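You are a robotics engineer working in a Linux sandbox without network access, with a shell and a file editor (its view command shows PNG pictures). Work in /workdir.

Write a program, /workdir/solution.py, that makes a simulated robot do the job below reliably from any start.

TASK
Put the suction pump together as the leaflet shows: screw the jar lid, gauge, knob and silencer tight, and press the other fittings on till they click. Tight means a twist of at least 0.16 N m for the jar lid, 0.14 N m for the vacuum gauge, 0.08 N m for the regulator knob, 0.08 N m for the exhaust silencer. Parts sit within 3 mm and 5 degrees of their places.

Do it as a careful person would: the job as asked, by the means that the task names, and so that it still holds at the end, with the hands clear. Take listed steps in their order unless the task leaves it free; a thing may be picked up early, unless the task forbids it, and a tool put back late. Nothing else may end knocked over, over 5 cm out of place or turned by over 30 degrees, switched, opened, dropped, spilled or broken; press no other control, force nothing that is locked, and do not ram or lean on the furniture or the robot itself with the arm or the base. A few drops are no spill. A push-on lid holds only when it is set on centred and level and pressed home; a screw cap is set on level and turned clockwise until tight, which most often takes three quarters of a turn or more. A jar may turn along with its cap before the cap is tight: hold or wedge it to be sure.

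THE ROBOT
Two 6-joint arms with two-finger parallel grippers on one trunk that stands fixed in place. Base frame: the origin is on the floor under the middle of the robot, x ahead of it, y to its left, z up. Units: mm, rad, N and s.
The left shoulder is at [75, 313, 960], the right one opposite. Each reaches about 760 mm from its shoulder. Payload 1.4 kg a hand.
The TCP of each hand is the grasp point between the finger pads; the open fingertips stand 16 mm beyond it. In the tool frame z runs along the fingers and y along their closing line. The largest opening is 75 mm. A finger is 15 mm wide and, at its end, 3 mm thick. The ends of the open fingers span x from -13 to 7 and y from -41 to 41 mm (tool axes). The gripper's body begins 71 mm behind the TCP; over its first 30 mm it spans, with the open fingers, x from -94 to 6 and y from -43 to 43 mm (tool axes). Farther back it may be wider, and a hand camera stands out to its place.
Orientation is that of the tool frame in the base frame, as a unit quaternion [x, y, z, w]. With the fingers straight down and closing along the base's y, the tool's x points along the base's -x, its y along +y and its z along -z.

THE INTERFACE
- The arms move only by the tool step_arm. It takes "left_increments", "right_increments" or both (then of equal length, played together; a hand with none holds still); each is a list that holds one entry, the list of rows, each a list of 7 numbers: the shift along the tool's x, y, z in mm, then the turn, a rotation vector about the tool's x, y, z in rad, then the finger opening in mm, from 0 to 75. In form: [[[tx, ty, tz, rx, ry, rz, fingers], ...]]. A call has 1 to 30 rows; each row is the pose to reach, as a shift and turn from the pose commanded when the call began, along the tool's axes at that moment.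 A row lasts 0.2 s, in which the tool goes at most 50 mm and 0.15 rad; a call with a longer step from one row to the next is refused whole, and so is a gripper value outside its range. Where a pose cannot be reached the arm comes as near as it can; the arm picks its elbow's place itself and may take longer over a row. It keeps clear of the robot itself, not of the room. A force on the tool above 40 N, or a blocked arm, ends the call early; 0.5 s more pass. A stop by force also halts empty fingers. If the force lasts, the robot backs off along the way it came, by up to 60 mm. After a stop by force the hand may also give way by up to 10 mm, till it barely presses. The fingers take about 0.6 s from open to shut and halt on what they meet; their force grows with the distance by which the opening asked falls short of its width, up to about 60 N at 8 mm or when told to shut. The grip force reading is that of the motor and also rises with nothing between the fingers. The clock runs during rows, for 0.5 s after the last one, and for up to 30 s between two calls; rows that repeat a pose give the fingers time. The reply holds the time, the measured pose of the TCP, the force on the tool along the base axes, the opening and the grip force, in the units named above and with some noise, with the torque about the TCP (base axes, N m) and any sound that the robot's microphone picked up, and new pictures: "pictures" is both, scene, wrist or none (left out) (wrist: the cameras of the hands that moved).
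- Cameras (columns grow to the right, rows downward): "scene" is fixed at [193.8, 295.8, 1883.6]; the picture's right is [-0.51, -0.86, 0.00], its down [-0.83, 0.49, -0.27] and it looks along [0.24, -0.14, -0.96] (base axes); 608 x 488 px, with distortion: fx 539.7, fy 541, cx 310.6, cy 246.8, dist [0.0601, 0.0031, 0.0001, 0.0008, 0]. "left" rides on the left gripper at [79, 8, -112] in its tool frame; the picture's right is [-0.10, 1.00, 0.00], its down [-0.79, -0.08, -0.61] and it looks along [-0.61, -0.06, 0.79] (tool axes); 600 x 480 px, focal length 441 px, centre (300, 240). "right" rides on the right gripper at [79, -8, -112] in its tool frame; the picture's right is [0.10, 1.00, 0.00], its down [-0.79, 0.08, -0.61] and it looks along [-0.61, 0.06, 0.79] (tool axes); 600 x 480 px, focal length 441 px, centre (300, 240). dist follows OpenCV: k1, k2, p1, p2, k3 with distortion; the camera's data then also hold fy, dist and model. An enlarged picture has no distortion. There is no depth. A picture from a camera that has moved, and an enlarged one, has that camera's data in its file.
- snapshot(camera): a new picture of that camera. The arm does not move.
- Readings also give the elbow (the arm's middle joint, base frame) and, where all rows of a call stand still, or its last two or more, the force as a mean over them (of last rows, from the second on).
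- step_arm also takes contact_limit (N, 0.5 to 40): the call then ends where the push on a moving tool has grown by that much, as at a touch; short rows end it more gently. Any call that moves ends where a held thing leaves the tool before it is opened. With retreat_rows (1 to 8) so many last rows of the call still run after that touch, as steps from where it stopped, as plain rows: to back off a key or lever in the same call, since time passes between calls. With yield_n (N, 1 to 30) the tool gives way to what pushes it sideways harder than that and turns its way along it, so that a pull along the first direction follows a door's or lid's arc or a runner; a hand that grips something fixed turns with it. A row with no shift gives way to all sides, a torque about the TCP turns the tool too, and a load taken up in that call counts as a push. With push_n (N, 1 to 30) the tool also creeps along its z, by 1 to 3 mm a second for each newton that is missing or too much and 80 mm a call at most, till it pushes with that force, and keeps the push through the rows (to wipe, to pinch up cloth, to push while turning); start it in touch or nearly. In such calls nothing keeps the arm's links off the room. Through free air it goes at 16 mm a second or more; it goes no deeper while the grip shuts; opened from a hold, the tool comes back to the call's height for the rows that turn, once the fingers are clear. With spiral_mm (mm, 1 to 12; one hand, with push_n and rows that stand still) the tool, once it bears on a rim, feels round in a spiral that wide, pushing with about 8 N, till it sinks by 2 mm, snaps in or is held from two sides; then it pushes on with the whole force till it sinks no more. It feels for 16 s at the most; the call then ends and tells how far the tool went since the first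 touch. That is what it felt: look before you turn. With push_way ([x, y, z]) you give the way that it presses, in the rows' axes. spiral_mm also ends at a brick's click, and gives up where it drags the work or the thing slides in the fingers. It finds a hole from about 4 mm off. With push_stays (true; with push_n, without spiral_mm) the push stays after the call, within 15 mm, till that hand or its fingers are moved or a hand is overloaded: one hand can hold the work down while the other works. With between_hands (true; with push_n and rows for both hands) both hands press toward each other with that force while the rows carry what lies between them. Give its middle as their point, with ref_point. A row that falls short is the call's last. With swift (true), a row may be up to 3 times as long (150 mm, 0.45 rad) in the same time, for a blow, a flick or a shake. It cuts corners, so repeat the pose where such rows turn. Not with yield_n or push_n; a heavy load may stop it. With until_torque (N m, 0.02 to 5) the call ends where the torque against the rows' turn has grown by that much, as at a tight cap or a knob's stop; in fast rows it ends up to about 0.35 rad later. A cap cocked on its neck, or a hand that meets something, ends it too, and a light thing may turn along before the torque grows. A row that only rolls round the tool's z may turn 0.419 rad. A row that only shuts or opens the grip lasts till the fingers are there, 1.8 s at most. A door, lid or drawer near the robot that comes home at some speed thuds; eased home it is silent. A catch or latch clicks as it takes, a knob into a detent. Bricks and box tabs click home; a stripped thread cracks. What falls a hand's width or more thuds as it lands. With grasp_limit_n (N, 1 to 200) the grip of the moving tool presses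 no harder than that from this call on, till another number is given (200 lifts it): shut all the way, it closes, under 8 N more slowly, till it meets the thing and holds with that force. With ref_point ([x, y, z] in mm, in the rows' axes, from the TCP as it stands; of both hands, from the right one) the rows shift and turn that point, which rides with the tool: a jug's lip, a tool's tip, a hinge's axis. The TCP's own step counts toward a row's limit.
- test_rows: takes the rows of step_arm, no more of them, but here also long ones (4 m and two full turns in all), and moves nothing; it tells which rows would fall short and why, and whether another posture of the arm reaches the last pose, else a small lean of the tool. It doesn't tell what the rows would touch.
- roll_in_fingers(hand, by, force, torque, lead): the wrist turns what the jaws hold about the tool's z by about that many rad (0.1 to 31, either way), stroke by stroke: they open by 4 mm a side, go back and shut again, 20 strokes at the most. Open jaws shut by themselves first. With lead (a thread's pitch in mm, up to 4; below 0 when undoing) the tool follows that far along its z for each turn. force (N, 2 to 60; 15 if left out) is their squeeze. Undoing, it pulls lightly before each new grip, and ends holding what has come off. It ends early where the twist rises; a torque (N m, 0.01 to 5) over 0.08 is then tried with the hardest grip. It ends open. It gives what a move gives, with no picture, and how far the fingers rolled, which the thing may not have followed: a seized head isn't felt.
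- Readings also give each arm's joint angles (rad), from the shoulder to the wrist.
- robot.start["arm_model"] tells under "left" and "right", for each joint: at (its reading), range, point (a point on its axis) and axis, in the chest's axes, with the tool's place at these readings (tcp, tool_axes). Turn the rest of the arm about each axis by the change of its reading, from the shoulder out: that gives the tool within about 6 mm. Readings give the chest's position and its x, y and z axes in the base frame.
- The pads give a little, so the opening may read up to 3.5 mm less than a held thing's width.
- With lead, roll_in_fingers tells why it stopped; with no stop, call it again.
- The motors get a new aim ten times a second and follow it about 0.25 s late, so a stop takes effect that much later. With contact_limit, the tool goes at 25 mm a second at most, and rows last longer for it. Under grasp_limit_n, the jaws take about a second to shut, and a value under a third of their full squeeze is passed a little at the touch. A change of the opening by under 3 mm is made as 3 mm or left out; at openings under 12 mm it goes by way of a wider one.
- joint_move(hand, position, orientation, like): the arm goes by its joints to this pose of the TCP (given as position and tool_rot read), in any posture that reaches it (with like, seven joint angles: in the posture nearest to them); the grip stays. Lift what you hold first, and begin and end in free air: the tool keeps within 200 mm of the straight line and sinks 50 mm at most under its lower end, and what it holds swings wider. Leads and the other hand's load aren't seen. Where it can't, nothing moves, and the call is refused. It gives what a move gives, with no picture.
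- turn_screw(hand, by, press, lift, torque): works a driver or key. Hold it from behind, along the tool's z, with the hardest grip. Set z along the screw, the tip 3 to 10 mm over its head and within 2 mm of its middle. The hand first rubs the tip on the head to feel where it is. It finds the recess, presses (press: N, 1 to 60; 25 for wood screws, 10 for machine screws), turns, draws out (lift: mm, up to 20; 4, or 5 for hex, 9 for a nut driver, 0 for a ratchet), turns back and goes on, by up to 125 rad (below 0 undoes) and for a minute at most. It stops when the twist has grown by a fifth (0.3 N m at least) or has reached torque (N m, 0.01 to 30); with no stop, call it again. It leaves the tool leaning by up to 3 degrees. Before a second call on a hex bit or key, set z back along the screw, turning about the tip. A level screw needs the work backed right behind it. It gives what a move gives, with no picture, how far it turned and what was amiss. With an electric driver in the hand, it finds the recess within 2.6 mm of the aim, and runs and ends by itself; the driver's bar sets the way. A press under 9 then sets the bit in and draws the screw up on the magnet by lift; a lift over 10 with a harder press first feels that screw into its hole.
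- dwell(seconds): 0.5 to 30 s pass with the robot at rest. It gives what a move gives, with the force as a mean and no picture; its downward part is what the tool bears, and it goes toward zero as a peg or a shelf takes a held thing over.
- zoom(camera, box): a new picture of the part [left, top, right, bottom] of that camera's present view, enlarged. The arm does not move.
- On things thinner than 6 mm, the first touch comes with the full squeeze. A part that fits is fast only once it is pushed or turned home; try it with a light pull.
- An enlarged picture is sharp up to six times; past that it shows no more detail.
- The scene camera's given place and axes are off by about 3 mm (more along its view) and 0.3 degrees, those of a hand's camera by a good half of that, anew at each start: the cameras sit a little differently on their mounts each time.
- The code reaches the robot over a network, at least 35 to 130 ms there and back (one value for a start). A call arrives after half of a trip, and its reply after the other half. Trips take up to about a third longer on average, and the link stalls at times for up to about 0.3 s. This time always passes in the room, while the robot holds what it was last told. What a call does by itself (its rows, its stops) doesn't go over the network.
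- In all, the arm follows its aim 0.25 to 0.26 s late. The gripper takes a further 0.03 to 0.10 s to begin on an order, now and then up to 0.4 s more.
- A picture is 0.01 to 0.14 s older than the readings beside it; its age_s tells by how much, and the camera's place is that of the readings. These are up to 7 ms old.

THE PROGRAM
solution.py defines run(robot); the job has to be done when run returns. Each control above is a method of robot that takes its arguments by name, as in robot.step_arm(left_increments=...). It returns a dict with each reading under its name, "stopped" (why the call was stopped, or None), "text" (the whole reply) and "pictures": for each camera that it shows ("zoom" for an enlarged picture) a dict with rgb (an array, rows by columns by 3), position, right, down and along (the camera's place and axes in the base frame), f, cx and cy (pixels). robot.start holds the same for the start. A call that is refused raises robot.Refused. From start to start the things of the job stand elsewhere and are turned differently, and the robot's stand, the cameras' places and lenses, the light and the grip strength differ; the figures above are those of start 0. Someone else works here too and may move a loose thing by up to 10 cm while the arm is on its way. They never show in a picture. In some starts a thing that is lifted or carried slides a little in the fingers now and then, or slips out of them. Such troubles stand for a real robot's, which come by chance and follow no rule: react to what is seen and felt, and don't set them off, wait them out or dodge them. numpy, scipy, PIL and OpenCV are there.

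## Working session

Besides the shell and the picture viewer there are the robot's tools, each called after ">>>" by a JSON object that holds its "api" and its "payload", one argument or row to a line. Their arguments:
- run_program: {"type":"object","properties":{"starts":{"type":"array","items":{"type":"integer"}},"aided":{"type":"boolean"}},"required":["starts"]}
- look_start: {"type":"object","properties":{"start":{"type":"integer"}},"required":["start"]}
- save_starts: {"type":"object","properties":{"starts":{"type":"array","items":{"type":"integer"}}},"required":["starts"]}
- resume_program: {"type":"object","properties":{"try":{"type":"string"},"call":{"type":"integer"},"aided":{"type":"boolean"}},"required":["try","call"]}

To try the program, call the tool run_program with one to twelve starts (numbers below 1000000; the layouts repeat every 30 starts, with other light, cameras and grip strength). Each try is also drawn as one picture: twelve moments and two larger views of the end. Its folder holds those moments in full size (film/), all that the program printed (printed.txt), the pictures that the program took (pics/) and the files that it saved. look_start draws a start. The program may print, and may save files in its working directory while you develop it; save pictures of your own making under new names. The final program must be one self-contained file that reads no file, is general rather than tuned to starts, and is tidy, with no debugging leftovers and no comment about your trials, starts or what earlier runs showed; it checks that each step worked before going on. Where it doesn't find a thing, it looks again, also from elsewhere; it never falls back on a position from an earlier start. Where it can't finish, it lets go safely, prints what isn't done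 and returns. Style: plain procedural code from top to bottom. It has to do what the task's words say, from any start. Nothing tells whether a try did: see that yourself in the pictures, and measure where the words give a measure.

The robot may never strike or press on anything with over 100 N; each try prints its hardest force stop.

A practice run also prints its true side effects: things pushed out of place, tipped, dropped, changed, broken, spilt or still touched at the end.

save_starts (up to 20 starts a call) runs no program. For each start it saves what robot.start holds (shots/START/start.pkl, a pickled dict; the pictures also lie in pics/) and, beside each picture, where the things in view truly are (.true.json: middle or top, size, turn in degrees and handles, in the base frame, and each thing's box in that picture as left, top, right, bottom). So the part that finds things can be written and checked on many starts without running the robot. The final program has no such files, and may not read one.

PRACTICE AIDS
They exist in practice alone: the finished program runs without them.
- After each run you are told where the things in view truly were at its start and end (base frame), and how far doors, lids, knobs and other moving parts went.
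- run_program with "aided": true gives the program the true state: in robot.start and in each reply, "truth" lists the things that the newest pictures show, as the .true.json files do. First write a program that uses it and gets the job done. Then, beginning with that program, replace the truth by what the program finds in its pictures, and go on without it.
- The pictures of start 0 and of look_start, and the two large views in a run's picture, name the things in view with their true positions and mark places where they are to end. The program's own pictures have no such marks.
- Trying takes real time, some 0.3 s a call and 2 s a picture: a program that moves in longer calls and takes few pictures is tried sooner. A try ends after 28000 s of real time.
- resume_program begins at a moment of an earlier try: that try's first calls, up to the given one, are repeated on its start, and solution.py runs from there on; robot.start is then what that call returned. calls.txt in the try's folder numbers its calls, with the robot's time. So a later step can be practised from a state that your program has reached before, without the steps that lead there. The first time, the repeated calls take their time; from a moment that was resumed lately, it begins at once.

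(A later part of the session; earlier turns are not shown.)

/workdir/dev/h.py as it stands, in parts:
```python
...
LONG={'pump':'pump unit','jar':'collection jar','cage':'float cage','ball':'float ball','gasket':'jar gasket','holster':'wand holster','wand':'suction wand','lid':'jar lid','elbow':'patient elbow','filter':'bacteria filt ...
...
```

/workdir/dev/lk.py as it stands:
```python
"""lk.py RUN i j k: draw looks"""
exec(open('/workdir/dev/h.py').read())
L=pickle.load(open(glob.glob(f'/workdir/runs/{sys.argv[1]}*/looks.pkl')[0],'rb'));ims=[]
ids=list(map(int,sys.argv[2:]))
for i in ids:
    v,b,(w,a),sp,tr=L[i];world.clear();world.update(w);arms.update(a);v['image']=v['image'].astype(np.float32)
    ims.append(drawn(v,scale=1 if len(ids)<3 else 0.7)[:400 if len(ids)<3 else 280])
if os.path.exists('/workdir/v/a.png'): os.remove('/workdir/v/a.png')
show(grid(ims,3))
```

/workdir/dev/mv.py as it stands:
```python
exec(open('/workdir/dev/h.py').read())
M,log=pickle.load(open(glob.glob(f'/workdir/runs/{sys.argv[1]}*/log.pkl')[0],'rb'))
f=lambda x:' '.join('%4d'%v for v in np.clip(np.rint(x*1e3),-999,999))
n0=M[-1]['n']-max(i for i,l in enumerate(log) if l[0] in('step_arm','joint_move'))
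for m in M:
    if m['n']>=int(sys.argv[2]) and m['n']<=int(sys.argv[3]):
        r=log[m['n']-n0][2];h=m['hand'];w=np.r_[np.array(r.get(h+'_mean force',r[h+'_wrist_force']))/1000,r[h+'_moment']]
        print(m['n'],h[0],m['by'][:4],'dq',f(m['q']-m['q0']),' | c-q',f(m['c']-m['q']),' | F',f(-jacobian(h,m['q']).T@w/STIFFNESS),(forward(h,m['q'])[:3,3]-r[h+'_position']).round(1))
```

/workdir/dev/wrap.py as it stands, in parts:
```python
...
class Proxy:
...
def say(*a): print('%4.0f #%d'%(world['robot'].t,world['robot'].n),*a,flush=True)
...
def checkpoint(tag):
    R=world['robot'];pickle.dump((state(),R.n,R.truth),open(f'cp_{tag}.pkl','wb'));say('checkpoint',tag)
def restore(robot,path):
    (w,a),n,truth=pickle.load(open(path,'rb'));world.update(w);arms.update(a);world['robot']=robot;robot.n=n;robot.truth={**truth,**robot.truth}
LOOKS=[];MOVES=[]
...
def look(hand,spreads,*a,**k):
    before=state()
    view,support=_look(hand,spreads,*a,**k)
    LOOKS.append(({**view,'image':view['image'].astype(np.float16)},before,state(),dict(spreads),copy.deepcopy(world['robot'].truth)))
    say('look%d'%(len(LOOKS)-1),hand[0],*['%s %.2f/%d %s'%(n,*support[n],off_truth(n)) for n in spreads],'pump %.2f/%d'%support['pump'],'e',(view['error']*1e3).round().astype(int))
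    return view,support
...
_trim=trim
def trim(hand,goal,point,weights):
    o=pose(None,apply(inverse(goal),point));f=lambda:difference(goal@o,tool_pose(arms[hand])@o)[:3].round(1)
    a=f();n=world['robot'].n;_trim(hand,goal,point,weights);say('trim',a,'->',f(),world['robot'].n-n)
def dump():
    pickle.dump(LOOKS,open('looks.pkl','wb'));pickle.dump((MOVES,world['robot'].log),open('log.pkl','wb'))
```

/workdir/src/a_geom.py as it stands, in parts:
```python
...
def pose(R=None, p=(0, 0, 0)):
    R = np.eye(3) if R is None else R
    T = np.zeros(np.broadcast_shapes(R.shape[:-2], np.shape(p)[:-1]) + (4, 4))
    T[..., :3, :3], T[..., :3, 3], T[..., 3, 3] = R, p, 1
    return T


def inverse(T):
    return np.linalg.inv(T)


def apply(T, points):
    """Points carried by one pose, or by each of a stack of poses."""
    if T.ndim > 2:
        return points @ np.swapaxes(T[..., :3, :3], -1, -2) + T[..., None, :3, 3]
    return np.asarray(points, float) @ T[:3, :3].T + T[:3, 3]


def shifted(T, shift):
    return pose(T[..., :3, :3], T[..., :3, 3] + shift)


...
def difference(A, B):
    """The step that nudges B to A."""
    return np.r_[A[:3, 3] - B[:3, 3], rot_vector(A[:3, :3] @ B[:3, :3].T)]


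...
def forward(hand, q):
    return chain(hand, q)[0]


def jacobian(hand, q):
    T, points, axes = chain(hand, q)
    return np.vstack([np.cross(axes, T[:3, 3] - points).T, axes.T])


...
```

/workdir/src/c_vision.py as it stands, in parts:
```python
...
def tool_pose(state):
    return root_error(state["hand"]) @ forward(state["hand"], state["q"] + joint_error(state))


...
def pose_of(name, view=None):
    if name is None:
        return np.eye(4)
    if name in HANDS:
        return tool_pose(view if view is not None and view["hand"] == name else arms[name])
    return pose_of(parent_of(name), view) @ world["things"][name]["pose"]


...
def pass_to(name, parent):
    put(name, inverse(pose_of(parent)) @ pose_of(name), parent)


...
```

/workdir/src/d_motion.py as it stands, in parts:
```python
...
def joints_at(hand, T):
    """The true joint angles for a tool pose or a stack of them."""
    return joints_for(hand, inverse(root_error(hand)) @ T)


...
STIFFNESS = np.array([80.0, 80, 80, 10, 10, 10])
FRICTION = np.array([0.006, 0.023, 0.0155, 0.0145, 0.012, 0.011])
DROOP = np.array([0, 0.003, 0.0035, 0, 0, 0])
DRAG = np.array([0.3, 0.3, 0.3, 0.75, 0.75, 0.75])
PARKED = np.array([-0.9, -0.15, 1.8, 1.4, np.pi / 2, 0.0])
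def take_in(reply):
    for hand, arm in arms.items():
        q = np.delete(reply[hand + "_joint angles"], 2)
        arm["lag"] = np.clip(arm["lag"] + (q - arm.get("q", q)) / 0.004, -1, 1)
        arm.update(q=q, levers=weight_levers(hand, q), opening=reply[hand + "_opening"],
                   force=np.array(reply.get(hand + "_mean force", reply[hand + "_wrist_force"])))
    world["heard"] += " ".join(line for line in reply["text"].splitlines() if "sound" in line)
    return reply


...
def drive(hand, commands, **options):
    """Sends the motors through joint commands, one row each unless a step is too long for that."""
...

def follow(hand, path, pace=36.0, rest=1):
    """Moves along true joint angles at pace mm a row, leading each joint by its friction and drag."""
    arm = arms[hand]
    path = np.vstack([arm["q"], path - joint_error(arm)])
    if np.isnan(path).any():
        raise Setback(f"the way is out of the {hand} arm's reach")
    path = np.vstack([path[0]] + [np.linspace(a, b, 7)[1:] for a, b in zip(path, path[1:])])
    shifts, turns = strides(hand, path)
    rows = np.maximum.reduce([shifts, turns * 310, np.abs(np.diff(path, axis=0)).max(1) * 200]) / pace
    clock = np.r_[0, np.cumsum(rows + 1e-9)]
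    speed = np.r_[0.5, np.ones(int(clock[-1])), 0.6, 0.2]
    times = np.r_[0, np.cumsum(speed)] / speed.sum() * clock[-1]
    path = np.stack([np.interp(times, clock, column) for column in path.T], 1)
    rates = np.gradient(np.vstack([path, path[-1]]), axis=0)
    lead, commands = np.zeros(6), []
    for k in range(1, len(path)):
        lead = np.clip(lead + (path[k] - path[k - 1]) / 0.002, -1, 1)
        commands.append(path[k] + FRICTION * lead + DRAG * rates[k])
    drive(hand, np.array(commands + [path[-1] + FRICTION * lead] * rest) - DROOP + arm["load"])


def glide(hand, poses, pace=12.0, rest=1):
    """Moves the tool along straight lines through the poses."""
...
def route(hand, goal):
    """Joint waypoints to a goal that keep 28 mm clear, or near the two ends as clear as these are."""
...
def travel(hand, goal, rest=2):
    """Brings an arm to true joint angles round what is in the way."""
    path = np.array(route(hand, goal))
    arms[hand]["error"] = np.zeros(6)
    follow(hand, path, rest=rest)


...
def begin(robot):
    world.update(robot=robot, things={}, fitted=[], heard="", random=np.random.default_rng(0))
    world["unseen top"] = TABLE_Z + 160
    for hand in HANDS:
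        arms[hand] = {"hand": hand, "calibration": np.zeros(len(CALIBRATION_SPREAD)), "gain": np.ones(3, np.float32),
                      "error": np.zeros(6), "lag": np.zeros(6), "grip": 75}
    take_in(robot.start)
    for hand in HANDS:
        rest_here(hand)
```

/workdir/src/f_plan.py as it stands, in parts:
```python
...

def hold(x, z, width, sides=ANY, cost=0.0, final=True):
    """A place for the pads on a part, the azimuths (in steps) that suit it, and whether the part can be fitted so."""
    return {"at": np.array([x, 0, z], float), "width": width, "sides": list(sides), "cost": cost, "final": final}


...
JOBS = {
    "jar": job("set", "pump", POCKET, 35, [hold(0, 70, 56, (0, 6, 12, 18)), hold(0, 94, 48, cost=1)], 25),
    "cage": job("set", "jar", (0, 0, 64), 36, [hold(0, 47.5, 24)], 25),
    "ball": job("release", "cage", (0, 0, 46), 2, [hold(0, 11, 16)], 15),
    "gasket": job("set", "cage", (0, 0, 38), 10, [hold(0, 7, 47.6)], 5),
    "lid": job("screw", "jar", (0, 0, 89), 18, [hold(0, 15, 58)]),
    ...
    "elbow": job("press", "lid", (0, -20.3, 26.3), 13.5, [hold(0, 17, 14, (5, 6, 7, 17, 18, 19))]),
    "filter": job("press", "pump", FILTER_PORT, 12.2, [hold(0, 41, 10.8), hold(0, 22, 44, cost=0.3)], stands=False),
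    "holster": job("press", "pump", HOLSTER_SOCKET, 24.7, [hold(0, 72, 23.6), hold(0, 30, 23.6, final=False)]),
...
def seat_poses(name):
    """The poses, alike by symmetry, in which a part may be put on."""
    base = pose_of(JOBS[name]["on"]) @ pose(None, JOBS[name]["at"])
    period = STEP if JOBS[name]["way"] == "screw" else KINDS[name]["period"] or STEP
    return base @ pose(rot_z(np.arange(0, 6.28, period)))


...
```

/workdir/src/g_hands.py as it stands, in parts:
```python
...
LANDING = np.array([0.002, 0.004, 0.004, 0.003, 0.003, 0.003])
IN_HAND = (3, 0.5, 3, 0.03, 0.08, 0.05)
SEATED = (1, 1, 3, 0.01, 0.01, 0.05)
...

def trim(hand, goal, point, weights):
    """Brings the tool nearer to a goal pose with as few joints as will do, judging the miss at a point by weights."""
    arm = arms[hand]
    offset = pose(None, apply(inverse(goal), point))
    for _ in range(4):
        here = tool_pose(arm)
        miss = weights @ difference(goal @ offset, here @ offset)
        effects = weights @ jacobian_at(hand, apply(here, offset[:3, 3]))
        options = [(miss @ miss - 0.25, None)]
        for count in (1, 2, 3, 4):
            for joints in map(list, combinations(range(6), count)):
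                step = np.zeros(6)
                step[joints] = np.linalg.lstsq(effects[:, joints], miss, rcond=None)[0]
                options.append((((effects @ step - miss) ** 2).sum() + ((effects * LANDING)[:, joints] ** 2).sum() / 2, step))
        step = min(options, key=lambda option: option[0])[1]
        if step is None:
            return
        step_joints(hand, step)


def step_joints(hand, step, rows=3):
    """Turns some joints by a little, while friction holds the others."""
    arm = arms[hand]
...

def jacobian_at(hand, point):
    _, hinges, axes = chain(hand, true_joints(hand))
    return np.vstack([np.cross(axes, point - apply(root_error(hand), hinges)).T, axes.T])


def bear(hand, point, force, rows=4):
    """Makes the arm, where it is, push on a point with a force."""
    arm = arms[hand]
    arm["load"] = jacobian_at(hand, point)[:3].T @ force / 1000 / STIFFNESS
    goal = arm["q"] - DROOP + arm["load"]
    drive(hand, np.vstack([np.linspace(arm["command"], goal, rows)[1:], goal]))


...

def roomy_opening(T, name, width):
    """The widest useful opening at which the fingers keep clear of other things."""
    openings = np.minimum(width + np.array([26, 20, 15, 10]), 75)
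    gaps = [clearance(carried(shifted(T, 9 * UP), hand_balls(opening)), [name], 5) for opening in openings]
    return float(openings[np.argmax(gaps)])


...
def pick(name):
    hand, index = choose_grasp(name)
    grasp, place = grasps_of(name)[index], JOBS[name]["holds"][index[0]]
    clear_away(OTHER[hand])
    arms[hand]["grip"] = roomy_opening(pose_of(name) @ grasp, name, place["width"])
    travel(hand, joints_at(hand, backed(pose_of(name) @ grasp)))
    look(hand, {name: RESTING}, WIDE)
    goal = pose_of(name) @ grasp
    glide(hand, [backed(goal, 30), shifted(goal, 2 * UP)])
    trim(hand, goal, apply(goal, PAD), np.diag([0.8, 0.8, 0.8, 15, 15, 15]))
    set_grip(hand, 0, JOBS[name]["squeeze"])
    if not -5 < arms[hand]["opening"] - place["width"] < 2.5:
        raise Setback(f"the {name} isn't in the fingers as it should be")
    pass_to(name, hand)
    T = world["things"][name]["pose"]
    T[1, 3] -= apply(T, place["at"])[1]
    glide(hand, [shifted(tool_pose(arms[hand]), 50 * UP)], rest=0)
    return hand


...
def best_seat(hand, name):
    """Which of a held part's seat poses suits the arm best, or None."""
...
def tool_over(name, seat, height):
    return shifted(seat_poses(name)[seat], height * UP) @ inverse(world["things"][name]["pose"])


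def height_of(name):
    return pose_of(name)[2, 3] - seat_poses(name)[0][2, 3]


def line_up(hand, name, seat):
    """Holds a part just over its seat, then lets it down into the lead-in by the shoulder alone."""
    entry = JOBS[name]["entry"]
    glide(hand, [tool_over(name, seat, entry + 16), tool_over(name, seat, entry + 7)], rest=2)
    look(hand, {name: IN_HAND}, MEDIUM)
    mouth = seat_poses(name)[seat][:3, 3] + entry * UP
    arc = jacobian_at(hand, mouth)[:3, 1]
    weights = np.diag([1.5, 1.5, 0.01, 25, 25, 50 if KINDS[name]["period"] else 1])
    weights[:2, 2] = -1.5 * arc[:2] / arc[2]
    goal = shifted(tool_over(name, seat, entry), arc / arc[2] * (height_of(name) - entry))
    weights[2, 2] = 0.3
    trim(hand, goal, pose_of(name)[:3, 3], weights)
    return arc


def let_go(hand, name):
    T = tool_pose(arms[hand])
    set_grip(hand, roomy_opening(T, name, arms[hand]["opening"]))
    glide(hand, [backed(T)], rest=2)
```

>>> {"api": "resume_program", "payload": {
  "try": "016_start2",
  "call": 98
}}

```text
start 2: the program ran to its end; ended at 270 s after 49 calls; force stops 0; side effects: su jar is still touched; picture: runs/018_start2/film.png
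truly, at the start (base frame, mm): pump unit middle [493.0, -3.0, 799.0], turned -87.0 degrees; collection jar middle [477.0, 376.0, 794.0], turned -99.0 degrees; float cage middle [591.0, 189.0, 764.0], turned 2.0 degrees; float ball middle [393.0, 211.0, 753.0], turned -89.0 degrees; jar gasket middle [391.0, 296.0, 756.0], turned -89.0 degrees; wand holster middle [572.0, 285.0, 783.0], turned 10.0 degrees; suction wand middle [486.0, -383.0, 813.0], turned -92.0 degrees; jar lid middle [384.0, 376.0, 764.0], turned -89.0 degrees; patient elbow middle [296.0, 234.0, 757.0], turned -89.0 degrees; bacteria filter middle [509.0, -324.0, 763.0], turned 48.0 degrees; link pipe middle [302.0, -277.0, 752.0], turned 170.0 degrees; vacuum gauge middle [394.0, -295.0, 759.0], turned -92.0 degrees; regulator knob middle [434.0, -369.0, 758.0], turned 99.0 degrees; exhaust silencer middle [379.0, -237.0, 757.0], turned 94.0 degrees; carrying handle middle [453.0, -278.0, 752.0], turned -86.0 degrees; jar tray middle [396.0, 297.0, 752.0], turned -89.0 degrees
truly, at the end (base frame, mm): pump unit middle [493.0, -3.0, 799.0], turned -87.0 degrees; collection jar middle [500.0, 84.0, 901.0], turned -86.0 degrees; float cage middle [591.0, 189.0, 764.0], turned 2.0 degrees; jar gasket middle [391.0, 296.0, 756.0], turned -89.0 degrees; wand holster middle [572.0, 285.0, 783.0], turned 10.0 degrees; suction wand middle [486.0, -383.0, 813.0], turned -92.0 degrees; jar lid middle [384.0, 376.0, 764.0], turned -89.0 degrees; patient elbow middle [296.0, 234.0, 757.0], turned -89.0 degrees; bacteria filter middle [509.0, -324.0, 763.0], turned 48.0 degrees; link pipe middle [302.0, -277.0, 752.0], turned 170.0 degrees; vacuum gauge middle [394.0, -295.0, 759.0], turned -92.0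 degrees; regulator knob middle [434.0, -369.0, 758.0], turned 99.0 degrees; exhaust silencer middle [379.0, -237.0, 757.0], turned 94.0 degrees; carrying handle middle [453.0, -278.0, 752.0], turned -86.0 degrees; suction pump leaflet middle [741.0, 43.0, 873.0], turned -93.0 degrees; jar tray middle [396.0, 297.0, 752.0], turned -89.0 degrees
```

```bash
cd /workdir && cat runs/018_start2/o.txt
```

```text
same3    1   15    6   10   15    9 [499.4, 71.5, 944.6]
same3    3    7   20    5   15   13 [501.3, 72.2, 944.2]
same3    3   12    9   14   11   11 [501.5, 72.9, 943.5]
same3    6   40  -27   29   13   16 [499.0, 75.6, 946.6]
same3    5   21   -6   19   13   15 [499.6, 73.6, 943.7]
step     6   12    2   17   13   18 [501.8, 74.5, 941.9]
step     3   12    8   14   13   15 [500.8, 72.4, 943.3]
step     5   17   -3   14   16   13 [499.5, 73.4, 943.3]
step     6   17    4    8   18   16 [499.9, 74.1, 944.7]
slow     8   17   15    7   11   15 [501.9, 74.7, 947.9]
slow     6   22    2   10   16   16 [500.2, 74.8, 946.9]
slow     8   24    9   12   13   18 [502.1, 74.8, 948.8]
slow     8   29   -3   22   13   18 [502.4, 75.0, 949.2]
vary3    6   21    3   17   11   15 [500.5, 74.5, 944.1]
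vary3    8   19    6   14   15   18 [499.6, 76.3, 941.8]
vary3    5   28  -13   15   15   13 [494.6, 76.5, 939.4]
vary3    3   10   18    3   13    9 [496.2, 74.5, 937.8]
vary3    5   10   20    5   13   16 [496.1, 76.1, 936.9]
centre    1   -1   -3    0    0    2 [496.2, 76.6, 937.4]
still    1   -1   -3    0    0    2 [496.2, 76.6, 937.4]
still    1   -1   -3    0    0    2 [496.2, 76.6, 937.4]
still    1   -1   -3    0    0    2 [496.2, 76.6, 937.4]
tiny    1   -1   -3    0    0    2 [496.2, 76.6, 937.4]
tiny    1   -1   -5    0    2    2 [496.2, 76.8, 937.4]
tiny    1   -1   -5    0    0    2 [496.2, 76.8, 937.4]
tiny    3   -1   -5    0    4    2 [496.7, 77.3, 937.5]
tiny    3   -1   -3    0    2    2 [496.7, 77.1, 937.7]
tiny    3   -1   -3    0    4    2 [496.7, 77.1, 937.7]
[496.7, 77.1, 937.7] [0.461, 0.726, 0.0, 1.002, 1.075, 1.663, 0.494]
[496.7, 77.1, 937.7] [0.461, 0.726, 0.0, 1.002, 1.075, 1.663, 0.494]
[496.7, 77.1, 937.7] [0.461, 0.726, 0.0, 1.002, 1.075, 1.663, 0.494]
```

```bash
cd /workdir
python - <<'EOF'
s=open('/workdir/src/d_motion.py').read()
s=s.replace('''FRICTION = np.array([0.006, 0.023, 0.0155, 0.0145, 0.012, 0.011])
DROOP = np.array([0, 0.003, 0.0035, 0, 0, 0])
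''','''FRICTION = np.array([[-0.006, -0.028, -0.02, -0.014, -0.012, -0.011], [0.006, 0.021, 0.011, 0.014, 0.012, 0.011]])
''')
s=s.replace('''        q = np.delete(reply[hand + "_joint angles"], 2)
''','''        q = np.delete(reply[hand + "_joint angles"], 2)
        levers = jacobian(hand, q)[:3]
        q += levers.T @ np.linalg.solve(levers @ levers.T + 4e4 * np.eye(3), reply[hand + "_position"] - forward(hand, q)[:3, 3])
''')
s=s.replace('''def follow(hand''','''def holding(hand, lead):
    """How far commands have to lie beyond the joints to bear the load and to turn them back (-1) or on (1)."""
    back, on = arms[hand]["friction"]
    return arms[hand]["load"] + (on + back) / 2 + (on - back) / 2 * lead


def follow(hand''')
s=s.replace('''        commands.append(path[k] + FRICTION * lead + DRAG * rates[k])
    drive(hand, np.array(commands + [path[-1] + FRICTION * lead] * rest) - DROOP + arm["load"])
''','''        commands.append(path[k] + holding(hand, lead) + DRAG * rates[k])
    drive(hand, commands + [path[-1] + holding(hand, lead)] * rest)
    return lead
''')
s=s.replace('''    path = np.array(route(hand, goal))
    arms[hand]["error"] = np.zeros(6)
    follow(hand, path, rest=rest)''','''    arm, path = arms[hand], np.array(route(hand, goal))
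    arm["error"] = np.zeros(6)
    lead = follow(hand, path, rest=rest)
    arm["friction"] += 0.1 * rest * (lead == [[-1], [1]]) * np.clip(arm["command"] - arm["q"] - arm["friction"], -0.015, 0.015)''')
s=s.replace('''round what is in the way."""''','''round what is in the way, and learns its friction from where it stops."""''')
s=s.replace('"lag": np.zeros(6), "grip": 75}','"lag": np.zeros(6), "friction": FRICTION.copy(), "grip": 75}')
open('/workdir/src/d_motion.py','w').write(s)

s=open('/workdir/src/g_hands.py').read()
a=s.index('def trim(');b=s.index('def jacobian_at')
s=s[:a]+'''def trim(hand, goal, point, weights):
    """Brings the tool nearer to a goal pose with as few joints as will do, while friction holds the others."""
    arm, offset, stuck = arms[hand], pose(None, apply(inverse(goal), point)), np.zeros(6)
    for _ in range(4):
        here, before = tool_pose(arm), arm["q"]
        miss = weights * difference(goal @ offset, here @ offset)
        effects = weights[:, None] * jacobian_at(hand, apply(here, offset[:3, 3]))
        options = [(miss @ miss - 0.6, None)]
        for count in (1, 2, 3, 4):
            for joints in map(list, combinations(range(6), count)):
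                step = np.zeros(6)
                step[joints] = np.linalg.lstsq(effects[:, joints], miss, rcond=None)[0]
                options.append((((effects @ step - miss) ** 2).sum() + ((effects * LANDING)[:, joints] ** 2).sum() / 2, step))
        step = min(options, key=lambda option: option[0])[1]
        if step is None:
            return
        lead = np.sign(step) * (1 + 0.25 * np.maximum(stuck * np.sign(step), 0))
        drive(hand, [before + step + holding(hand, lead)] * 2)
        stuck += np.sign(step) * (np.abs(arm["q"] - before) < 0.4 * np.abs(step))


'''+s[b:]
s=s.replace('goal = arm["q"] - DROOP + arm["load"]','goal = arm["q"] + holding(hand, 0)')
s=s.replace("np.diag([0.8, 0.8, 0.8, 15, 15, 15])","np.array([0.8, 0.8, 0.8, 15, 15, 15])").replace("look(hand, {name: RESTING}, WIDE)","look(hand, {name: RESTING}, WIDE[1:])").replace("shifted(goal, 2 * UP)]","goal]")
a=s.index('def line_up');b=s.index('def let_go')
s=s[:a]+'''def offset_of(name):
    """Where a part is in relation to its seat."""
    return pose_of(name)[:3, 3] - seat_poses(name)[0][:3, 3]


def lead_in(hand, name, seat):
    """Holds a part just over its seat, looks, and lets it down gently."""
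    entry = JOBS[name]["entry"]
    glide(hand, [tool_over(name, seat, entry + 16), tool_over(name, seat, entry + 5)], rest=2)
    look(hand, {name: IN_HAND})
    weights = np.array([1.3, 1.3, 0.2, 25, 25, 50 if KINDS[name]["period"] else 1])
    trim(hand, tool_over(name, seat, entry + 5), pose_of(name)[:3, 3], weights)
    glide(hand, [tool_over(name, seat, entry + 2), tool_over(name, seat, max(entry - 16, -4))], 4)


'''+s[b:]
s=s.replace('''def height_of(name):
    return pose_of(name)[2, 3] - seat_poses(name)[0][2, 3]


''','')
open('/workdir/src/g_hands.py','w').write(s)
EOF
cat > solution.py <<'EOF'
exec(open('/workdir/dev/h.py').read());exec(open('/workdir/dev/wrap.py').read())
import traceback
def run(robot):
    robot=Proxy(robot);sys.stdout=open('o.txt','w')
    try:
        restore(robot,'/workdir/runs/016_start2/cp_jar.pkl')
        for h in HANDS: arms[h]['friction']=FRICTION.copy()
        put('jar',pose(world['things']['jar']['pose'][:3,:3],POCKET),'pump')
        for name in ('cage','ball','gasket','lid'):
            hand=pick(name);say('picked',name,arms[hand]['opening'])
            seat=best_seat(hand,name);entry=JOBS[name]['entry']
            travel(hand,joints_at(hand,tool_over(name,seat,entry+25)))
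            look(hand,{name:IN_HAND})
            lead_in(hand,name,seat);say('in',offset_of(name).round(1),arms[hand]['force'])
            if name!='ball':
                glide(hand,[tool_over(name,seat,-8)],8);say('down',offset_of(name).round(1),arms[hand]['force'])
            look(hand,{name:IN_HAND});say(offset_of(name).round(1),robot.truth[LONG[name]])
            if name=='lid': checkpoint('lidon');break
            pass_to(name,JOBS[name]['on']);let_go(hand,name)
            if name=='ball': put(name,pose(None,(0,0,3)),'cage')
            look(hand,{name:SEATED});say('seated',world['things'][name]['pose'][:3,3],robot.truth[LONG[name]])
            world['fitted'].append(name);checkpoint(name)
    except Exception: print(traceback.format_exc()[-900:])
    dump();sys.stdout.flush()
EOF
```

```text
(no output)
```

>>> {"api": "resume_program", "payload": {
  "try": "016_start2",
  "call": 107,
  "aided": true
}}

```text
start 2: the program ran to its end; ended at 223 s after 6 calls; force stops 0; side effects: su cage is still touched; picture: runs/019_start2/film.png
truly, at the start (base frame, mm): pump unit middle [493.0, -3.0, 799.0], turned -87.0 degrees; collection jar middle [477.0, 376.0, 794.0], turned -99.0 degrees; float cage middle [591.0, 189.0, 764.0], turned 2.0 degrees; float ball middle [393.0, 211.0, 753.0], turned -89.0 degrees; jar gasket middle [391.0, 296.0, 756.0], turned -89.0 degrees; wand holster middle [572.0, 285.0, 783.0], turned 10.0 degrees; suction wand middle [486.0, -383.0, 813.0], turned -92.0 degrees; jar lid middle [384.0, 376.0, 764.0], turned -89.0 degrees; patient elbow middle [296.0, 234.0, 757.0], turned -89.0 degrees; bacteria filter middle [509.0, -324.0, 763.0], turned 48.0 degrees; link pipe middle [302.0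, -277.0, 752.0], turned 170.0 degrees; vacuum gauge middle [394.0, -295.0, 759.0], turned -92.0 degrees; regulator knob middle [434.0, -369.0, 758.0], turned 99.0 degrees; exhaust silencer middle [379.0, -237.0, 757.0], turned 94.0 degrees; carrying handle middle [453.0, -278.0, 752.0], turned -86.0 degrees; jar tray middle [396.0, 297.0, 752.0], turned -89.0 degrees
truly, at the end (base frame, mm): pump unit middle [493.0, -3.0, 799.0], turned -87.0 degrees; float cage middle [590.0, 188.0, 764.0], turned 1.0 degrees; jar gasket middle [391.0, 296.0, 756.0], turned -89.0 degrees; wand holster middle [572.0, 285.0, 783.0], turned 10.0 degrees; suction wand middle [486.0, -383.0, 813.0], turned -92.0 degrees; jar lid middle [384.0, 376.0, 764.0], turned -89.0 degrees; patient elbow middle [296.0, 234.0, 757.0], turned -89.0 degrees; bacteria filter middle [509.0, -324.0, 763.0], turned 48.0 degrees; link pipe middle [302.0, -277.0, 752.0], turned 170.0 degrees; vacuum gauge middle [394.0, -295.0, 759.0], turned -92.0 degrees; regulator knob middle [434.0, -369.0, 758.0], turned 99.0 degrees; exhaust silencer middle [379.0, -237.0, 757.0], turned 94.0 degrees; carrying handle middle [453.0, -278.0, 752.0], turned -86.0 degrees; suction pump leaflet middle [741.0, 43.0, 873.0], turned -93.0 degrees; jar tray middle [396.0, 297.0, 752.0], turned -89.0 degrees; fittings tray middle [389.0, -295.0, 762.0], turned -92.0 degrees
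```

```bash
cd /workdir && cat runs/019_start2/o.txt; head -3 runs/019_start2/calls.txt; tail -2 runs/019_start2/calls.txt
```

```text
 217 #109 look0 l cage 0.58/277 d[-0.5  0.6  0.9] tilt 0/0 pump 0.53/191 e [-2  0  0 -2  0  0]
 222 #112 trim [-0.5 -0.3 -1.9] -> [ 0.4 -0.4 -0.5] 2
Traceback (most recent call last):
  File "solution.py", line 10, in run
    hand=pick(name);say('picked',name,arms[hand]['opening'])
  File "/workdir/src/g_hands.py", line 96, in pick
    raise Setback(f"the {name} isn't in the fingers as it should be")
<run_path>.Setback: the cage isn't in the fingers as it should be

1 0.8 s joint_move
2 1.6 s joint_move
3 1.7 s snapshot
112 221.6 s step_arm
113 222.8 s step_arm
```

```bash
cd /workdir && python - <<'EOF'
import pickle
for run in ('016','019'):
    M,log=pickle.load(open(f'/workdir/runs/{run}_start2/log.pkl','rb'));t=0
    for i,(n,kw,r) in enumerate(log):
        if 'grasp_limit_n' in kw or 'grasp_limit_n' in log[i-1][1]: print(run,i,kw.get('grasp_limit_n'),kw['left_increments'][0][0][-2:],round(r['t']-t,1),r['left_opening'],r['left_grip_force'],[l for l in r['text'].splitlines() if not l.startswith(('left','right','chest','t:'))])
        t=r.get('t',t)
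EOF
```

```text
016 88 25 [2.367856047260153e-17, 0.0] 2.0 55.9 21.6 []
016 89 None [0.004214076104485285, 0.0] 2.0 55.9 22.1 []
016 104 200 [3.2860532807435286e-19, 75.0] 1.2 74.7 0.0 []
016 105 None [-0.004597415731288614, 75.0] 2.2 74.7 0.0 []
016 113 25 [-1.9498177420525325e-17, 0.0] 2.4 22.6 21.1 []
016 114 None [0.009161069143510312, 0.0] 1.9 22.6 21.0 []
019 0 None [0.053283008261183935, 50.0] 217.2 50.0 0.0 []
019 5 25 [6.2488853398907454e-18, 0.0] 1.2 45.1 22.2 []
```

```bash
cd /workdir && python - <<'EOF'
s=open('/workdir/src/f_plan.py').read()
s=s.replace("[hold(0, 47.5, 24)], 25)","[hold(0, 39, 47), hold(0, 49, 24, cost=0.7)], 15)").replace("[hold(0, 7, 47.6)], 5)","[hold(0, 5.5, 47)], 5)")
open('/workdir/src/f_plan.py','w').write(s)
s=open('/workdir/src/g_hands.py').read()
s=s.replace('''    if not -5 < arms[hand]["opening"] - place["width"] < 2.5:''','''    if not any(-5 < arms[hand]["opening"] - other["width"] < 2.5 for other in JOBS[name]["holds"]):''')
open('/workdir/src/g_hands.py','w').write(s)
EOF
```

```text
(no output)
```

>>> {"api": "resume_program", "payload": {
  "try": "016_start2",
  "call": 107,
  "aided": true
}}

```text
start 2: the program ran to its end; ended at 325 s after 71 calls; force stops 0; side effects: su lid is still touched; picture: runs/020_start2/film.png
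truly, at the start (base frame, mm): pump unit middle [493.0, -3.0, 799.0], turned -87.0 degrees; collection jar middle [477.0, 376.0, 794.0], turned -99.0 degrees; float cage middle [591.0, 189.0, 764.0], turned 2.0 degrees; float ball middle [393.0, 211.0, 753.0], turned -89.0 degrees; jar gasket middle [391.0, 296.0, 756.0], turned -89.0 degrees; wand holster middle [572.0, 285.0, 783.0], turned 10.0 degrees; suction wand middle [486.0, -383.0, 813.0], turned -92.0 degrees; jar lid middle [384.0, 376.0, 764.0], turned -89.0 degrees; patient elbow middle [296.0, 234.0, 757.0], turned -89.0 degrees; bacteria filter middle [509.0, -324.0, 763.0], turned 48.0 degrees; link pipe middle [302.0, -277.0, 752.0], turned 170.0 degrees; vacuum gauge middle [394.0, -295.0, 759.0], turned -92.0 degrees; regulator knob middle [434.0, -369.0, 758.0], turned 99.0 degrees; exhaust silencer middle [379.0, -237.0, 757.0], turned 94.0 degrees; carrying handle middle [453.0, -278.0, 752.0], turned -86.0 degrees; jar tray middle [396.0, 297.0, 752.0], turned -89.0 degrees
truly, at the end (base frame, mm): pump unit middle [493.0, -3.0, 799.0], turned -87.0 degrees; collection jar middle [489.0, 84.0, 810.0], turned -87.0 degrees; jar gasket middle [469.0, 93.0, 863.0], turned -76.0 degrees; wand holster middle [572.0, 285.0, 783.0], turned 10.0 degrees; suction wand middle [486.0, -383.0, 813.0], turned -92.0 degrees; jar lid middle [485.0, 84.0, 890.0], turned -41.0 degrees; patient elbow middle [296.0, 233.0, 757.0], turned -89.0 degrees; bacteria filter middle [509.0, -324.0, 763.0], turned 48.0 degrees; link pipe middle [302.0, -277.0, 752.0], turned 170.0 degrees; vacuum gauge middle [394.0, -295.0, 759.0], turned -92.0 degrees; regulator knob middle [434.0, -369.0, 758.0], turned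 99.0 degrees; exhaust silencer middle [379.0, -237.0, 757.0], turned 94.0 degrees; carrying handle middle [453.0, -278.0, 752.0], turned -86.0 degrees; suction pump leaflet middle [741.0, 43.0, 873.0], turned -93.0 degrees; jar tray middle [396.0, 296.0, 752.0], turned -89.0 degrees; fittings tray middle [389.0, -295.0, 762.0], turned -92.0 degrees
```

```bash
cd /workdir && cat runs/020_start2/o.txt
```

```text
 218 #109 look0 l cage 0.47/280 d[-1.   0.6  0.9] tilt 0/0 pump 0.53/216 e [-2  1  0 -1  1  1]
 224 #114 trim [-0.5 -0.2 -1.8] -> [ 1.4 -0.6  0.9] 4
 229 #116 picked cage 45.9
 232 #118 look1 l cage 0.50/269 d[-0.6 -1.5 -0.4] tilt 1/0 pump 0.70/241 e [ 1  3  1 -5  3 -3]
 234 #120 look2 l cage 0.47/270 d[-0.5 -0.9  0. ] tilt 1/1 pump 0.71/255 e [ 0  2  1 -4  2 -1]
 235 #121 trim [ 0.2 -1.1 -0.8] -> [-0.1 -0.3 -1.1] 1
 237 #122 in [-0.  -0.3 20.1] [-0.8  0.8  1. ]
 240 #123 down [ 3.9 -0.8  7.6] [-0.5 -0.6 11.9]
 240 #124 look3 l cage 0.44/229 d[-2.1 -1.4  0.5] tilt 2/1 pump 0.54/293 e [ 1  0 -1 -6 10 -7]
 240 #124 [ 2.8 -0.4  9.2] {'name': 'float cage', 'centre': [492.0, 85.0, 857.0], 'size': [48.0, 48.0, 48.0], 'yaw': -11.0, 'tilt': 1, 'foot_top_z': [832.0, 882.0]}
 244 #127 look4 l cage 0.21/248 d[ 2.4  4.7 14.3] tilt 2/10 pump 0.71/321 e [ 0  3  1 -2  2 -2]
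 244 #127 seated [ 0.6  -1.67 80.02] {'name': 'float cage', 'centre': [486.0, 80.0, 850.0], 'size': [48.0, 48.0, 48.0], 'yaw': -16.0, 'tilt': 10, 'foot_top_z': [822.0, 879.0]}
 244 #127 checkpoint cage
 248 #129 look5 l ball 0.75/41 d[ 0.8  0.6 -1. ] tilt 0/0 pump 0.59/129 e [ 3  1 -1 -2  3  1]
 250 #130 trim [-0.1  0.7  0.6] -> [-0.1  0.7  0.6] 0
 255 #132 picked ball 15.2
 258 #134 look6 l ball 0.39/23 d[ 4.  -1.1  1.7] tilt 2/15 pump 0.38/403 e [-1 -2  1 12  6 -5]
 260 #136 look7 l ball 0.23/25 d[ 3.8 -1.2  2.7] tilt 2/15 pump 0.39/430 e [-2  0  3 17  2 -2]
 264 #139 trim [ 0.5 -1.4  3.6] -> [ 0.1 -0.1 -2.5] 3
 266 #140 in [ 1.2 -0.1 -0.5] [-0.1  1.   0.9]
 266 #141 look8 l ball 0.21/22 d[ 3.4 -0.   3.5] tilt 3/16 pump 0.37/400 e [-1 -4  1 18  4 -3]
 266 #141 [1.4 0.6 2.2] {'name': 'float ball', 'centre': [485.0, 85.0, 893.0], 'size': [16.0, 16.0, 16.0], 'yaw': -115.0, 'tilt': 16, 'foot_top_z': [883.0, 904.0]}
 270 #144 look9 l ball 0.00/0 d[ 3.9  4.8 14.3] tilt 2/38 pump 0.38/390 e [ 1 -2  2 17  6 -3]
 270 #144 seated [0. 0. 3.] {'name': 'float ball', 'centre': [485.0, 80.0, 837.0], 'size': [16.0, 16.0, 16.0], 'yaw': -109.0, 'tilt': 38, 'foot_top_z': [825.0, 850.0]}
 270 #144 checkpoint ball
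 274 #146 look10 l gasket 0.41/241 d[ 2.1 -8.7 -0.7] tilt 0/0 pump 0.28/73 e [ 7 -2  0  9  3  2]
 277 #148 trim [ 0.6 -1.5  0.9] -> [ 0.2 -0.7 -0.4] 1
 282 #150 picked gasket 46.6
 285 #152 look11 l gasket 0.57/262 d[14.3 -6.  -2.2] tilt 3/3 pump 0.21/376 e [ 1  3  3  7  5 -5]
 287 #154 look12 l gasket 0.52/262 d[15.9 -5.  -2.7] tilt 2/2 pump 0.19/386 e [ 0  3  4 10  6 -1]
 290 #156 trim [-1.1 -1.6 -0.5] -> [-0.4 -0.1 -0.5] 2
 293 #157 in [ 0.2  1.5 -5.2] [0.3 0.9 1.6]
 294 #158 down [ 0.2  1.1 -5.6] [ 1.1 -0.7  2.1]
 294 #159 look13 l gasket 0.71/65 d[17.8 -6.  -5.8] tilt 2/2 pump 0.19/406 e [ 1 10  6  0  7 -5]
 294 #159 [ 3.   0.9 -8.6] {'name': 'jar gasket', 'centre': [473.0, 91.0, 878.0], 'size': [48.0, 48.0, 5.0], 'yaw': -71.0, 'tilt': 2, 'foot_top_z': [875.0, 881.0]}
 298 #162 look14 l gasket 0.37/136 d[18.3 -3.8 -7.2] tilt 2/51 pump 0.19/432 e [-2  3  3  4  2 -1]
 298 #162 seated [-2.07  4.09 15.  ] {'name': 'jar gasket', 'centre': [469.0, 93.0, 865.0], 'size': [48.0, 48.0, 5.0], 'yaw': -81.0, 'tilt': 51, 'foot_top_z': [837.0, 892.0]}
 298 #162 checkpoint gasket
 303 #164 look15 l lid 0.61/305 d[-1.6 -1.6 -0.1] tilt 1/0 pump 0.00/0 e [-4 -5 -2  2  3 -6]
 307 #167 trim [-1.4 -0.8 -0.7] -> [-0.6 -0.4 -0.3] 2
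 311 #169 picked lid 56.6
 315 #171 look16 l lid 0.55/314 d[7.8 1.4 2.4] tilt 1/1 pump 0.16/274 e [ 1 -2 -1  0  0 -6]
 317 #173 look17 l lid 0.57/316 d[ 0.2 -0.3  0.6] tilt 1/1 pump 0.70/308 e [-4  1  0 -4  2  7]
 320 #175 trim [ 7.1  0.3 -0.5] -> [-0.3 -0.4 -1.5] 2
 323 #176 in [-0.9 -1.4 20.9] [-0.6  2.8 10.3]
 325 #177 down [-1.7 -1.6 19.4] [ 0.7  1.9 14.7]
 325 #178 look18 l lid 0.55/315 d[-1.6 -0.2  0.9] tilt 2/2 pump 0.61/314 e [-2 -3 -2 -6  2  1]
 325 #178 [-3.7 -0.9 21.8] {'name': 'jar lid', 'centre': [485.0, 84.0, 890.0], 'size': [58.0, 58.0, 40.0], 'yaw': -41.0, 'tilt': 2, 'foot_top_z': [869.0, 911.0]}
 325 #178 checkpoint lidon
```

```bash
cd /workdir && python dev/lk.py 020 2 3 4 7 10 17
```

```text
(no output)
```

View /workdir/v/a.png

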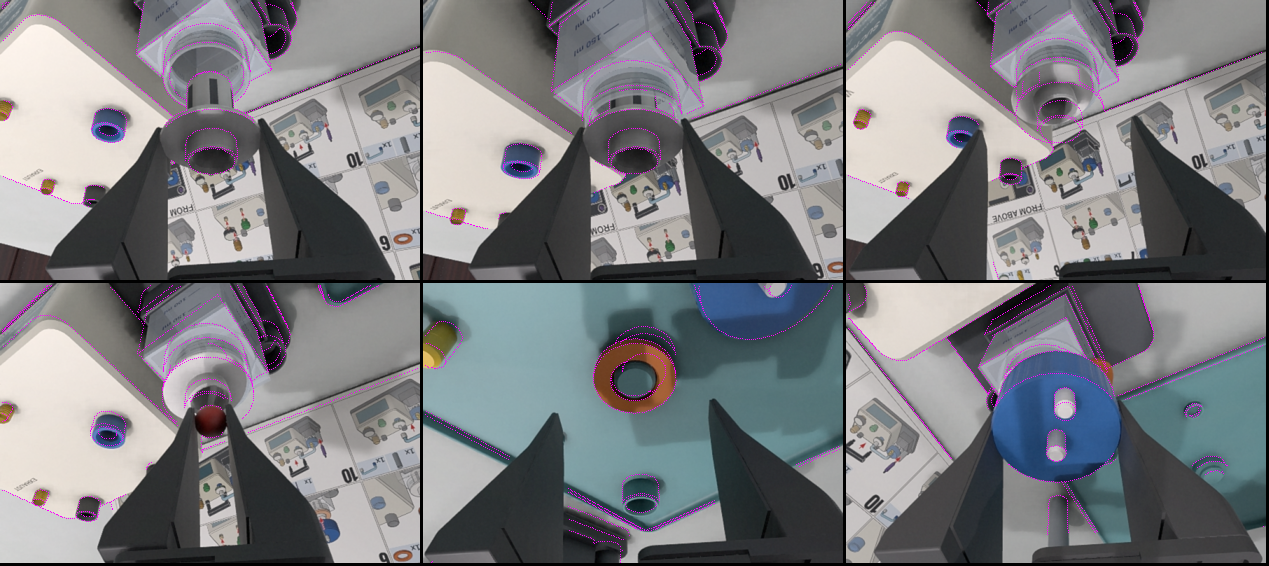

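```bash
cd /workdir && python - <<'EOF'
s=open('/workdir/src/f_plan.py').read()
s=s.replace("[hold(0, 39, 47), hold(0, 49, 24, cost=0.7)], 15)","[hold(0, 48, 24, slack=12)], 20)")
s=s.replace("cost=0.0, final=True):","cost=0.0, final=True, slack=26):").replace('"cost": cost, "final": final}','"cost": cost, "final": final,\n            "slack": slack}')
s=s.replace('"cage", (0, 0, 46), 2,','"cage", (0, 0, 52), 0,').replace("hold(0, 41, 10.8)","hold(0, 42.5, 10.8)")
open('/workdir/src/f_plan.py','w').write(s)
s=open('/workdir/src/g_hands.py').read()
s=s.replace("def roomy_opening(T, name, width):","def roomy_opening(T, name, width, slack=26):").replace("width + np.array([26, 20, 15, 10])","width + np.linspace(slack, 10, 4)").replace('name, place["width"])\n','name, place["width"], place["slack"])\n')
open('/workdir/src/g_hands.py','w').write(s)
s=open('/workdir/solution.py').read()
s=s.replace("tool_over(name,seat,-8)],8)","tool_over(name,seat,-4 if name!='gasket' else 0)],6)")
s=s.replace("            if name=='ball': put(name,pose(None,(0,0,3)),'cage')\n","            nominal=pose(None,(0,0,3) if name=='ball' else JOBS[name]['at']);put(name,nominal,JOBS[name]['on'])\n")
s=s.replace("world['fitted'].append(name);","put(name,nominal,JOBS[name]['on']);world['fitted'].append(name);")
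open('/workdir/solution.py','w').write(s)
EOF
```

```text
(no output)
```

>>> {"api": "resume_program", "payload": {
  "try": "016_start2",
  "call": 107,
  "aided": true
}}

```text
start 2: the program ran to its end; ended at 323 s after 72 calls; force stops 0; side effects: su lid is still touched; picture: runs/021_start2/film.png
truly, at the start (base frame, mm): pump unit middle [493.0, -3.0, 799.0], turned -87.0 degrees; collection jar middle [477.0, 376.0, 794.0], turned -99.0 degrees; float cage middle [591.0, 189.0, 764.0], turned 2.0 degrees; float ball middle [393.0, 211.0, 753.0], turned -89.0 degrees; jar gasket middle [391.0, 296.0, 756.0], turned -89.0 degrees; wand holster middle [572.0, 285.0, 783.0], turned 10.0 degrees; suction wand middle [486.0, -383.0, 813.0], turned -92.0 degrees; jar lid middle [384.0, 376.0, 764.0], turned -89.0 degrees; patient elbow middle [296.0, 234.0, 757.0], turned -89.0 degrees; bacteria filter middle [509.0, -324.0, 763.0], turned 48.0 degrees; link pipe middle [302.0, -277.0, 752.0], turned 170.0 degrees; vacuum gauge middle [394.0, -295.0, 759.0], turned -92.0 degrees; regulator knob middle [434.0, -369.0, 758.0], turned 99.0 degrees; exhaust silencer middle [379.0, -237.0, 757.0], turned 94.0 degrees; carrying handle middle [453.0, -278.0, 752.0], turned -86.0 degrees; jar tray middle [396.0, 297.0, 752.0], turned -89.0 degrees
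truly, at the end (base frame, mm): pump unit middle [493.0, -3.0, 799.0], turned -87.0 degrees; collection jar middle [489.0, 85.0, 810.0], turned -87.0 degrees; wand holster middle [572.0, 285.0, 783.0], turned 10.0 degrees; suction wand middle [486.0, -383.0, 813.0], turned -92.0 degrees; jar lid middle [488.0, 85.0, 874.0], turned -56.0 degrees; patient elbow middle [296.0, 234.0, 757.0], turned -89.0 degrees; bacteria filter middle [509.0, -324.0, 763.0], turned 48.0 degrees; link pipe middle [302.0, -277.0, 752.0], turned 170.0 degrees; vacuum gauge middle [394.0, -295.0, 759.0], turned -92.0 degrees; regulator knob middle [434.0, -369.0, 758.0], turned 99.0 degrees; exhaust silencer middle [379.0, -237.0, 757.0], turned 94.0 degrees; carrying handle middle [453.0, -278.0, 752.0], turned -86.0 degrees; suction pump leaflet middle [741.0, 43.0, 873.0], turned -93.0 degrees; jar tray middle [395.0, 297.0, 752.0], turned -89.0 degrees; fittings tray middle [389.0, -295.0, 762.0], turned -92.0 degrees
```

```bash
cd /workdir && cat runs/021_start2/o.txt | sed "s/'size[^]]*\],//; s/{'name[^,]*,//"
```

```text
 217 #109 look0 l cage 0.56/277 d[-0.7  0.4  0.8] tilt 0/0 pump 0.53/191 e [-2  0  0 -1  1  0]
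 224 #114 trim [-0.4 -0.3 -2.1] -> [-1.6 -0.4 -1.4] 4
 228 #116 picked cage 22.6
 230 #118 look1 l cage 0.53/249 d[-0.8 -1.4 -0.1] tilt 1/0 pump 0.69/257 e [ 1  2  1 -6  2 -2]
 232 #120 look2 l cage 0.46/256 d[-0.7 -0.9 -0.2] tilt 1/1 pump 0.66/272 e [ 1  2  0 -6  5 -3]
 235 #122 trim [ 1.2 -1.2  0.5] -> [-0.3  0.1 -0.7] 2
 237 #123 in [ 0.4 -1.3 23.6] [ 1.1 -0.7  0.8]
 239 #124 down [ 0.3 -0.7 -0.5] [-0.4 -0.2  2.8]
 239 #125 look3 l cage 0.45/224 d[ 1.5 -1.2  0.2] tilt 2/0 pump 0.69/346 e [ 0  0  0  4  1 -1]
 239 #125 [ 3.7 -1.6 -0.1]  'centre': [489.0, 84.0, 848.0],  'yaw': -10.0, 'tilt': 0, 'foot_top_z': [824.0, 872.0]}
 243 #128 look4 l cage 0.48/280 d[-0.5  0.1  0.9] tilt 1/0 pump 0.73/353 e [1 3 2 0 0 0]
 243 #128 seated [-0.45 -0.79 64.59]  'centre': [489.0, 84.0, 848.0],  'yaw': -10.0, 'tilt': 0, 'foot_top_z': [824.0, 872.0]}
 243 #128 checkpoint cage
 247 #130 look5 l ball 0.78/41 d[ 0.1  2.2 -1. ] tilt 0/0 pump 0.56/108 e [ 0 -4 -2  6  3  0]
 250 #132 trim [-1.3  0.8 -1.6] -> [-0.   0.5 -0.1] 1
 255 #134 picked ball 15.2
 258 #136 look6 l ball 0.33/27 d[-2.  -0.5  0.5] tilt 1/11 pump 0.59/421 e [ 0  3  1 -7  3  0]
 260 #138 look7 l ball 0.15/24 d[-1.6 -0.5  0.3] tilt 1/10 pump 0.64/501 e [ 1  5  2 -7  4 -1]
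 264 #141 trim [2.2 0.3 4.9] -> [ 0.6 -0.2 -0.4] 3
 266 #142 in [-0.7 -0.7 -4.2] [ 3.3 -2.4  1.5]
 266 #143 look8 l ball 0.14/25 d[-1.5 -0.   0.7] tilt 1/11 pump 0.64/482 e [ 0  5  1 -6  4 -1]
 266 #143 [-0.9  0.1 -3.6]  'centre': [488.0, 84.0, 880.0],  'yaw': -103.0, 'tilt': 11, 'foot_top_z': [870.0, 889.0]}
 270 #146 look9 l ball 0.00/0 d[-0.2  0.2  0.3] tilt 1/11 pump 0.63/465 e [ 0  5  2 -8  4 -2]
 270 #146 seated [0. 0. 3.]  'centre': [488.0, 84.0, 835.0],  'yaw': -103.0, 'tilt': 11, 'foot_top_z': [825.0, 845.0]}
 270 #146 checkpoint ball
 273 #148 look10 l gasket 0.48/248 d[ 0.1 -1.3 -0.5] tilt 0/0 pump 0.46/40 e [ 0 -4 -2  3 -3  0]
 279 #152 trim [-0.7 -2.  -1.1] -> [-0.3 -0.8 -0.6] 3
 284 #154 picked gasket 46.6
 288 #156 look11 l gasket 0.54/265 d[ 1.  -1.4 -2. ] tilt 2/1 pump 0.66/405 e [ 1  2  0 -5  1  1]
 290 #158 look12 l gasket 0.55/265 d[ 1.1 -1.1 -2.4] tilt 1/0 pump 0.63/436 e [ 1  4  1 -5  3 -2]
 292 #160 trim [-0.5  1.2 -5.8] -> [ 0.1  0.2 -3.7] 2
 295 #161 in [ 0.3 -1.  -0.8] [ 1.8 -0.5  5.6]
 296 #162 down [-0.9 -0.1  1. ] [-5.6  3.3 -0.6]
 296 #163 look13 l gasket 0.41/238 d[ 0.9 -1.3 -1.1] tilt 1/1 pump 0.68/462 e [1 1 0 0 4 0]
 296 #163 [ 0.3 -0.3  3. ]  'centre': [487.0, 85.0, 869.0],  'yaw': -93.0, 'tilt': 1, 'foot_top_z': [866.0, 872.0]}
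 300 #166 look14 l gasket 0.63/226 d[ 0.5 -1.4 -0.4] tilt 1/0 pump 0.70/463 e [ 0  4  2 -2  4  0]
 300 #166 seated [-0.47 -0.81 36.79]  'centre': [488.0, 85.0, 864.0],  'yaw': -93.0, 'tilt': 0, 'foot_top_z': [862.0, 867.0]}
 300 #166 checkpoint gasket
 305 #168 look15 l lid 0.59/324 d[-1.4 -0.5  0. ] tilt 0/0 pump 0.00/0 e [-1 -5 -3  0  1 -1]
 307 #169 trim [ 0.9 -0.3  0.4] -> [ 0.9 -0.3  0.4] 0
 311 #171 picked lid 56.6
 315 #173 look16 l lid 0.42/312 d[-0.5 -1.   0.2] tilt 3/2 pump 0.68/191 e [ 0  1  0 -3  2  0]
 317 #175 look17 l lid 0.42/308 d[-0.3 -0.4  1.1] tilt 1/0 pump 0.67/262 e [ 1  2  1 -2  1  0]
 319 #176 trim [-0.4  0.4 -4. ] -> [ 0.1  0.1 -2.2] 1
 321 #177 in [ 0.5 -0.   5.1] [ 3.2 -0.6  6.5]
 323 #178 down [ 0.2 -0.2  4.1] [ 2.3 -1.4  8.2]
 323 #179 look18 l lid 0.46/311 d[-0.  -0.7  0.5] tilt 1/0 pump 0.66/322 e [ 0  0  0 -3  5  1]
 323 #179 [0.7 0.3 5.4]  'centre': [488.0, 85.0, 874.0],  'yaw': -56.0, 'tilt': 0, 'foot_top_z': [854.0, 894.0]}
 323 #179 checkpoint lidon
```

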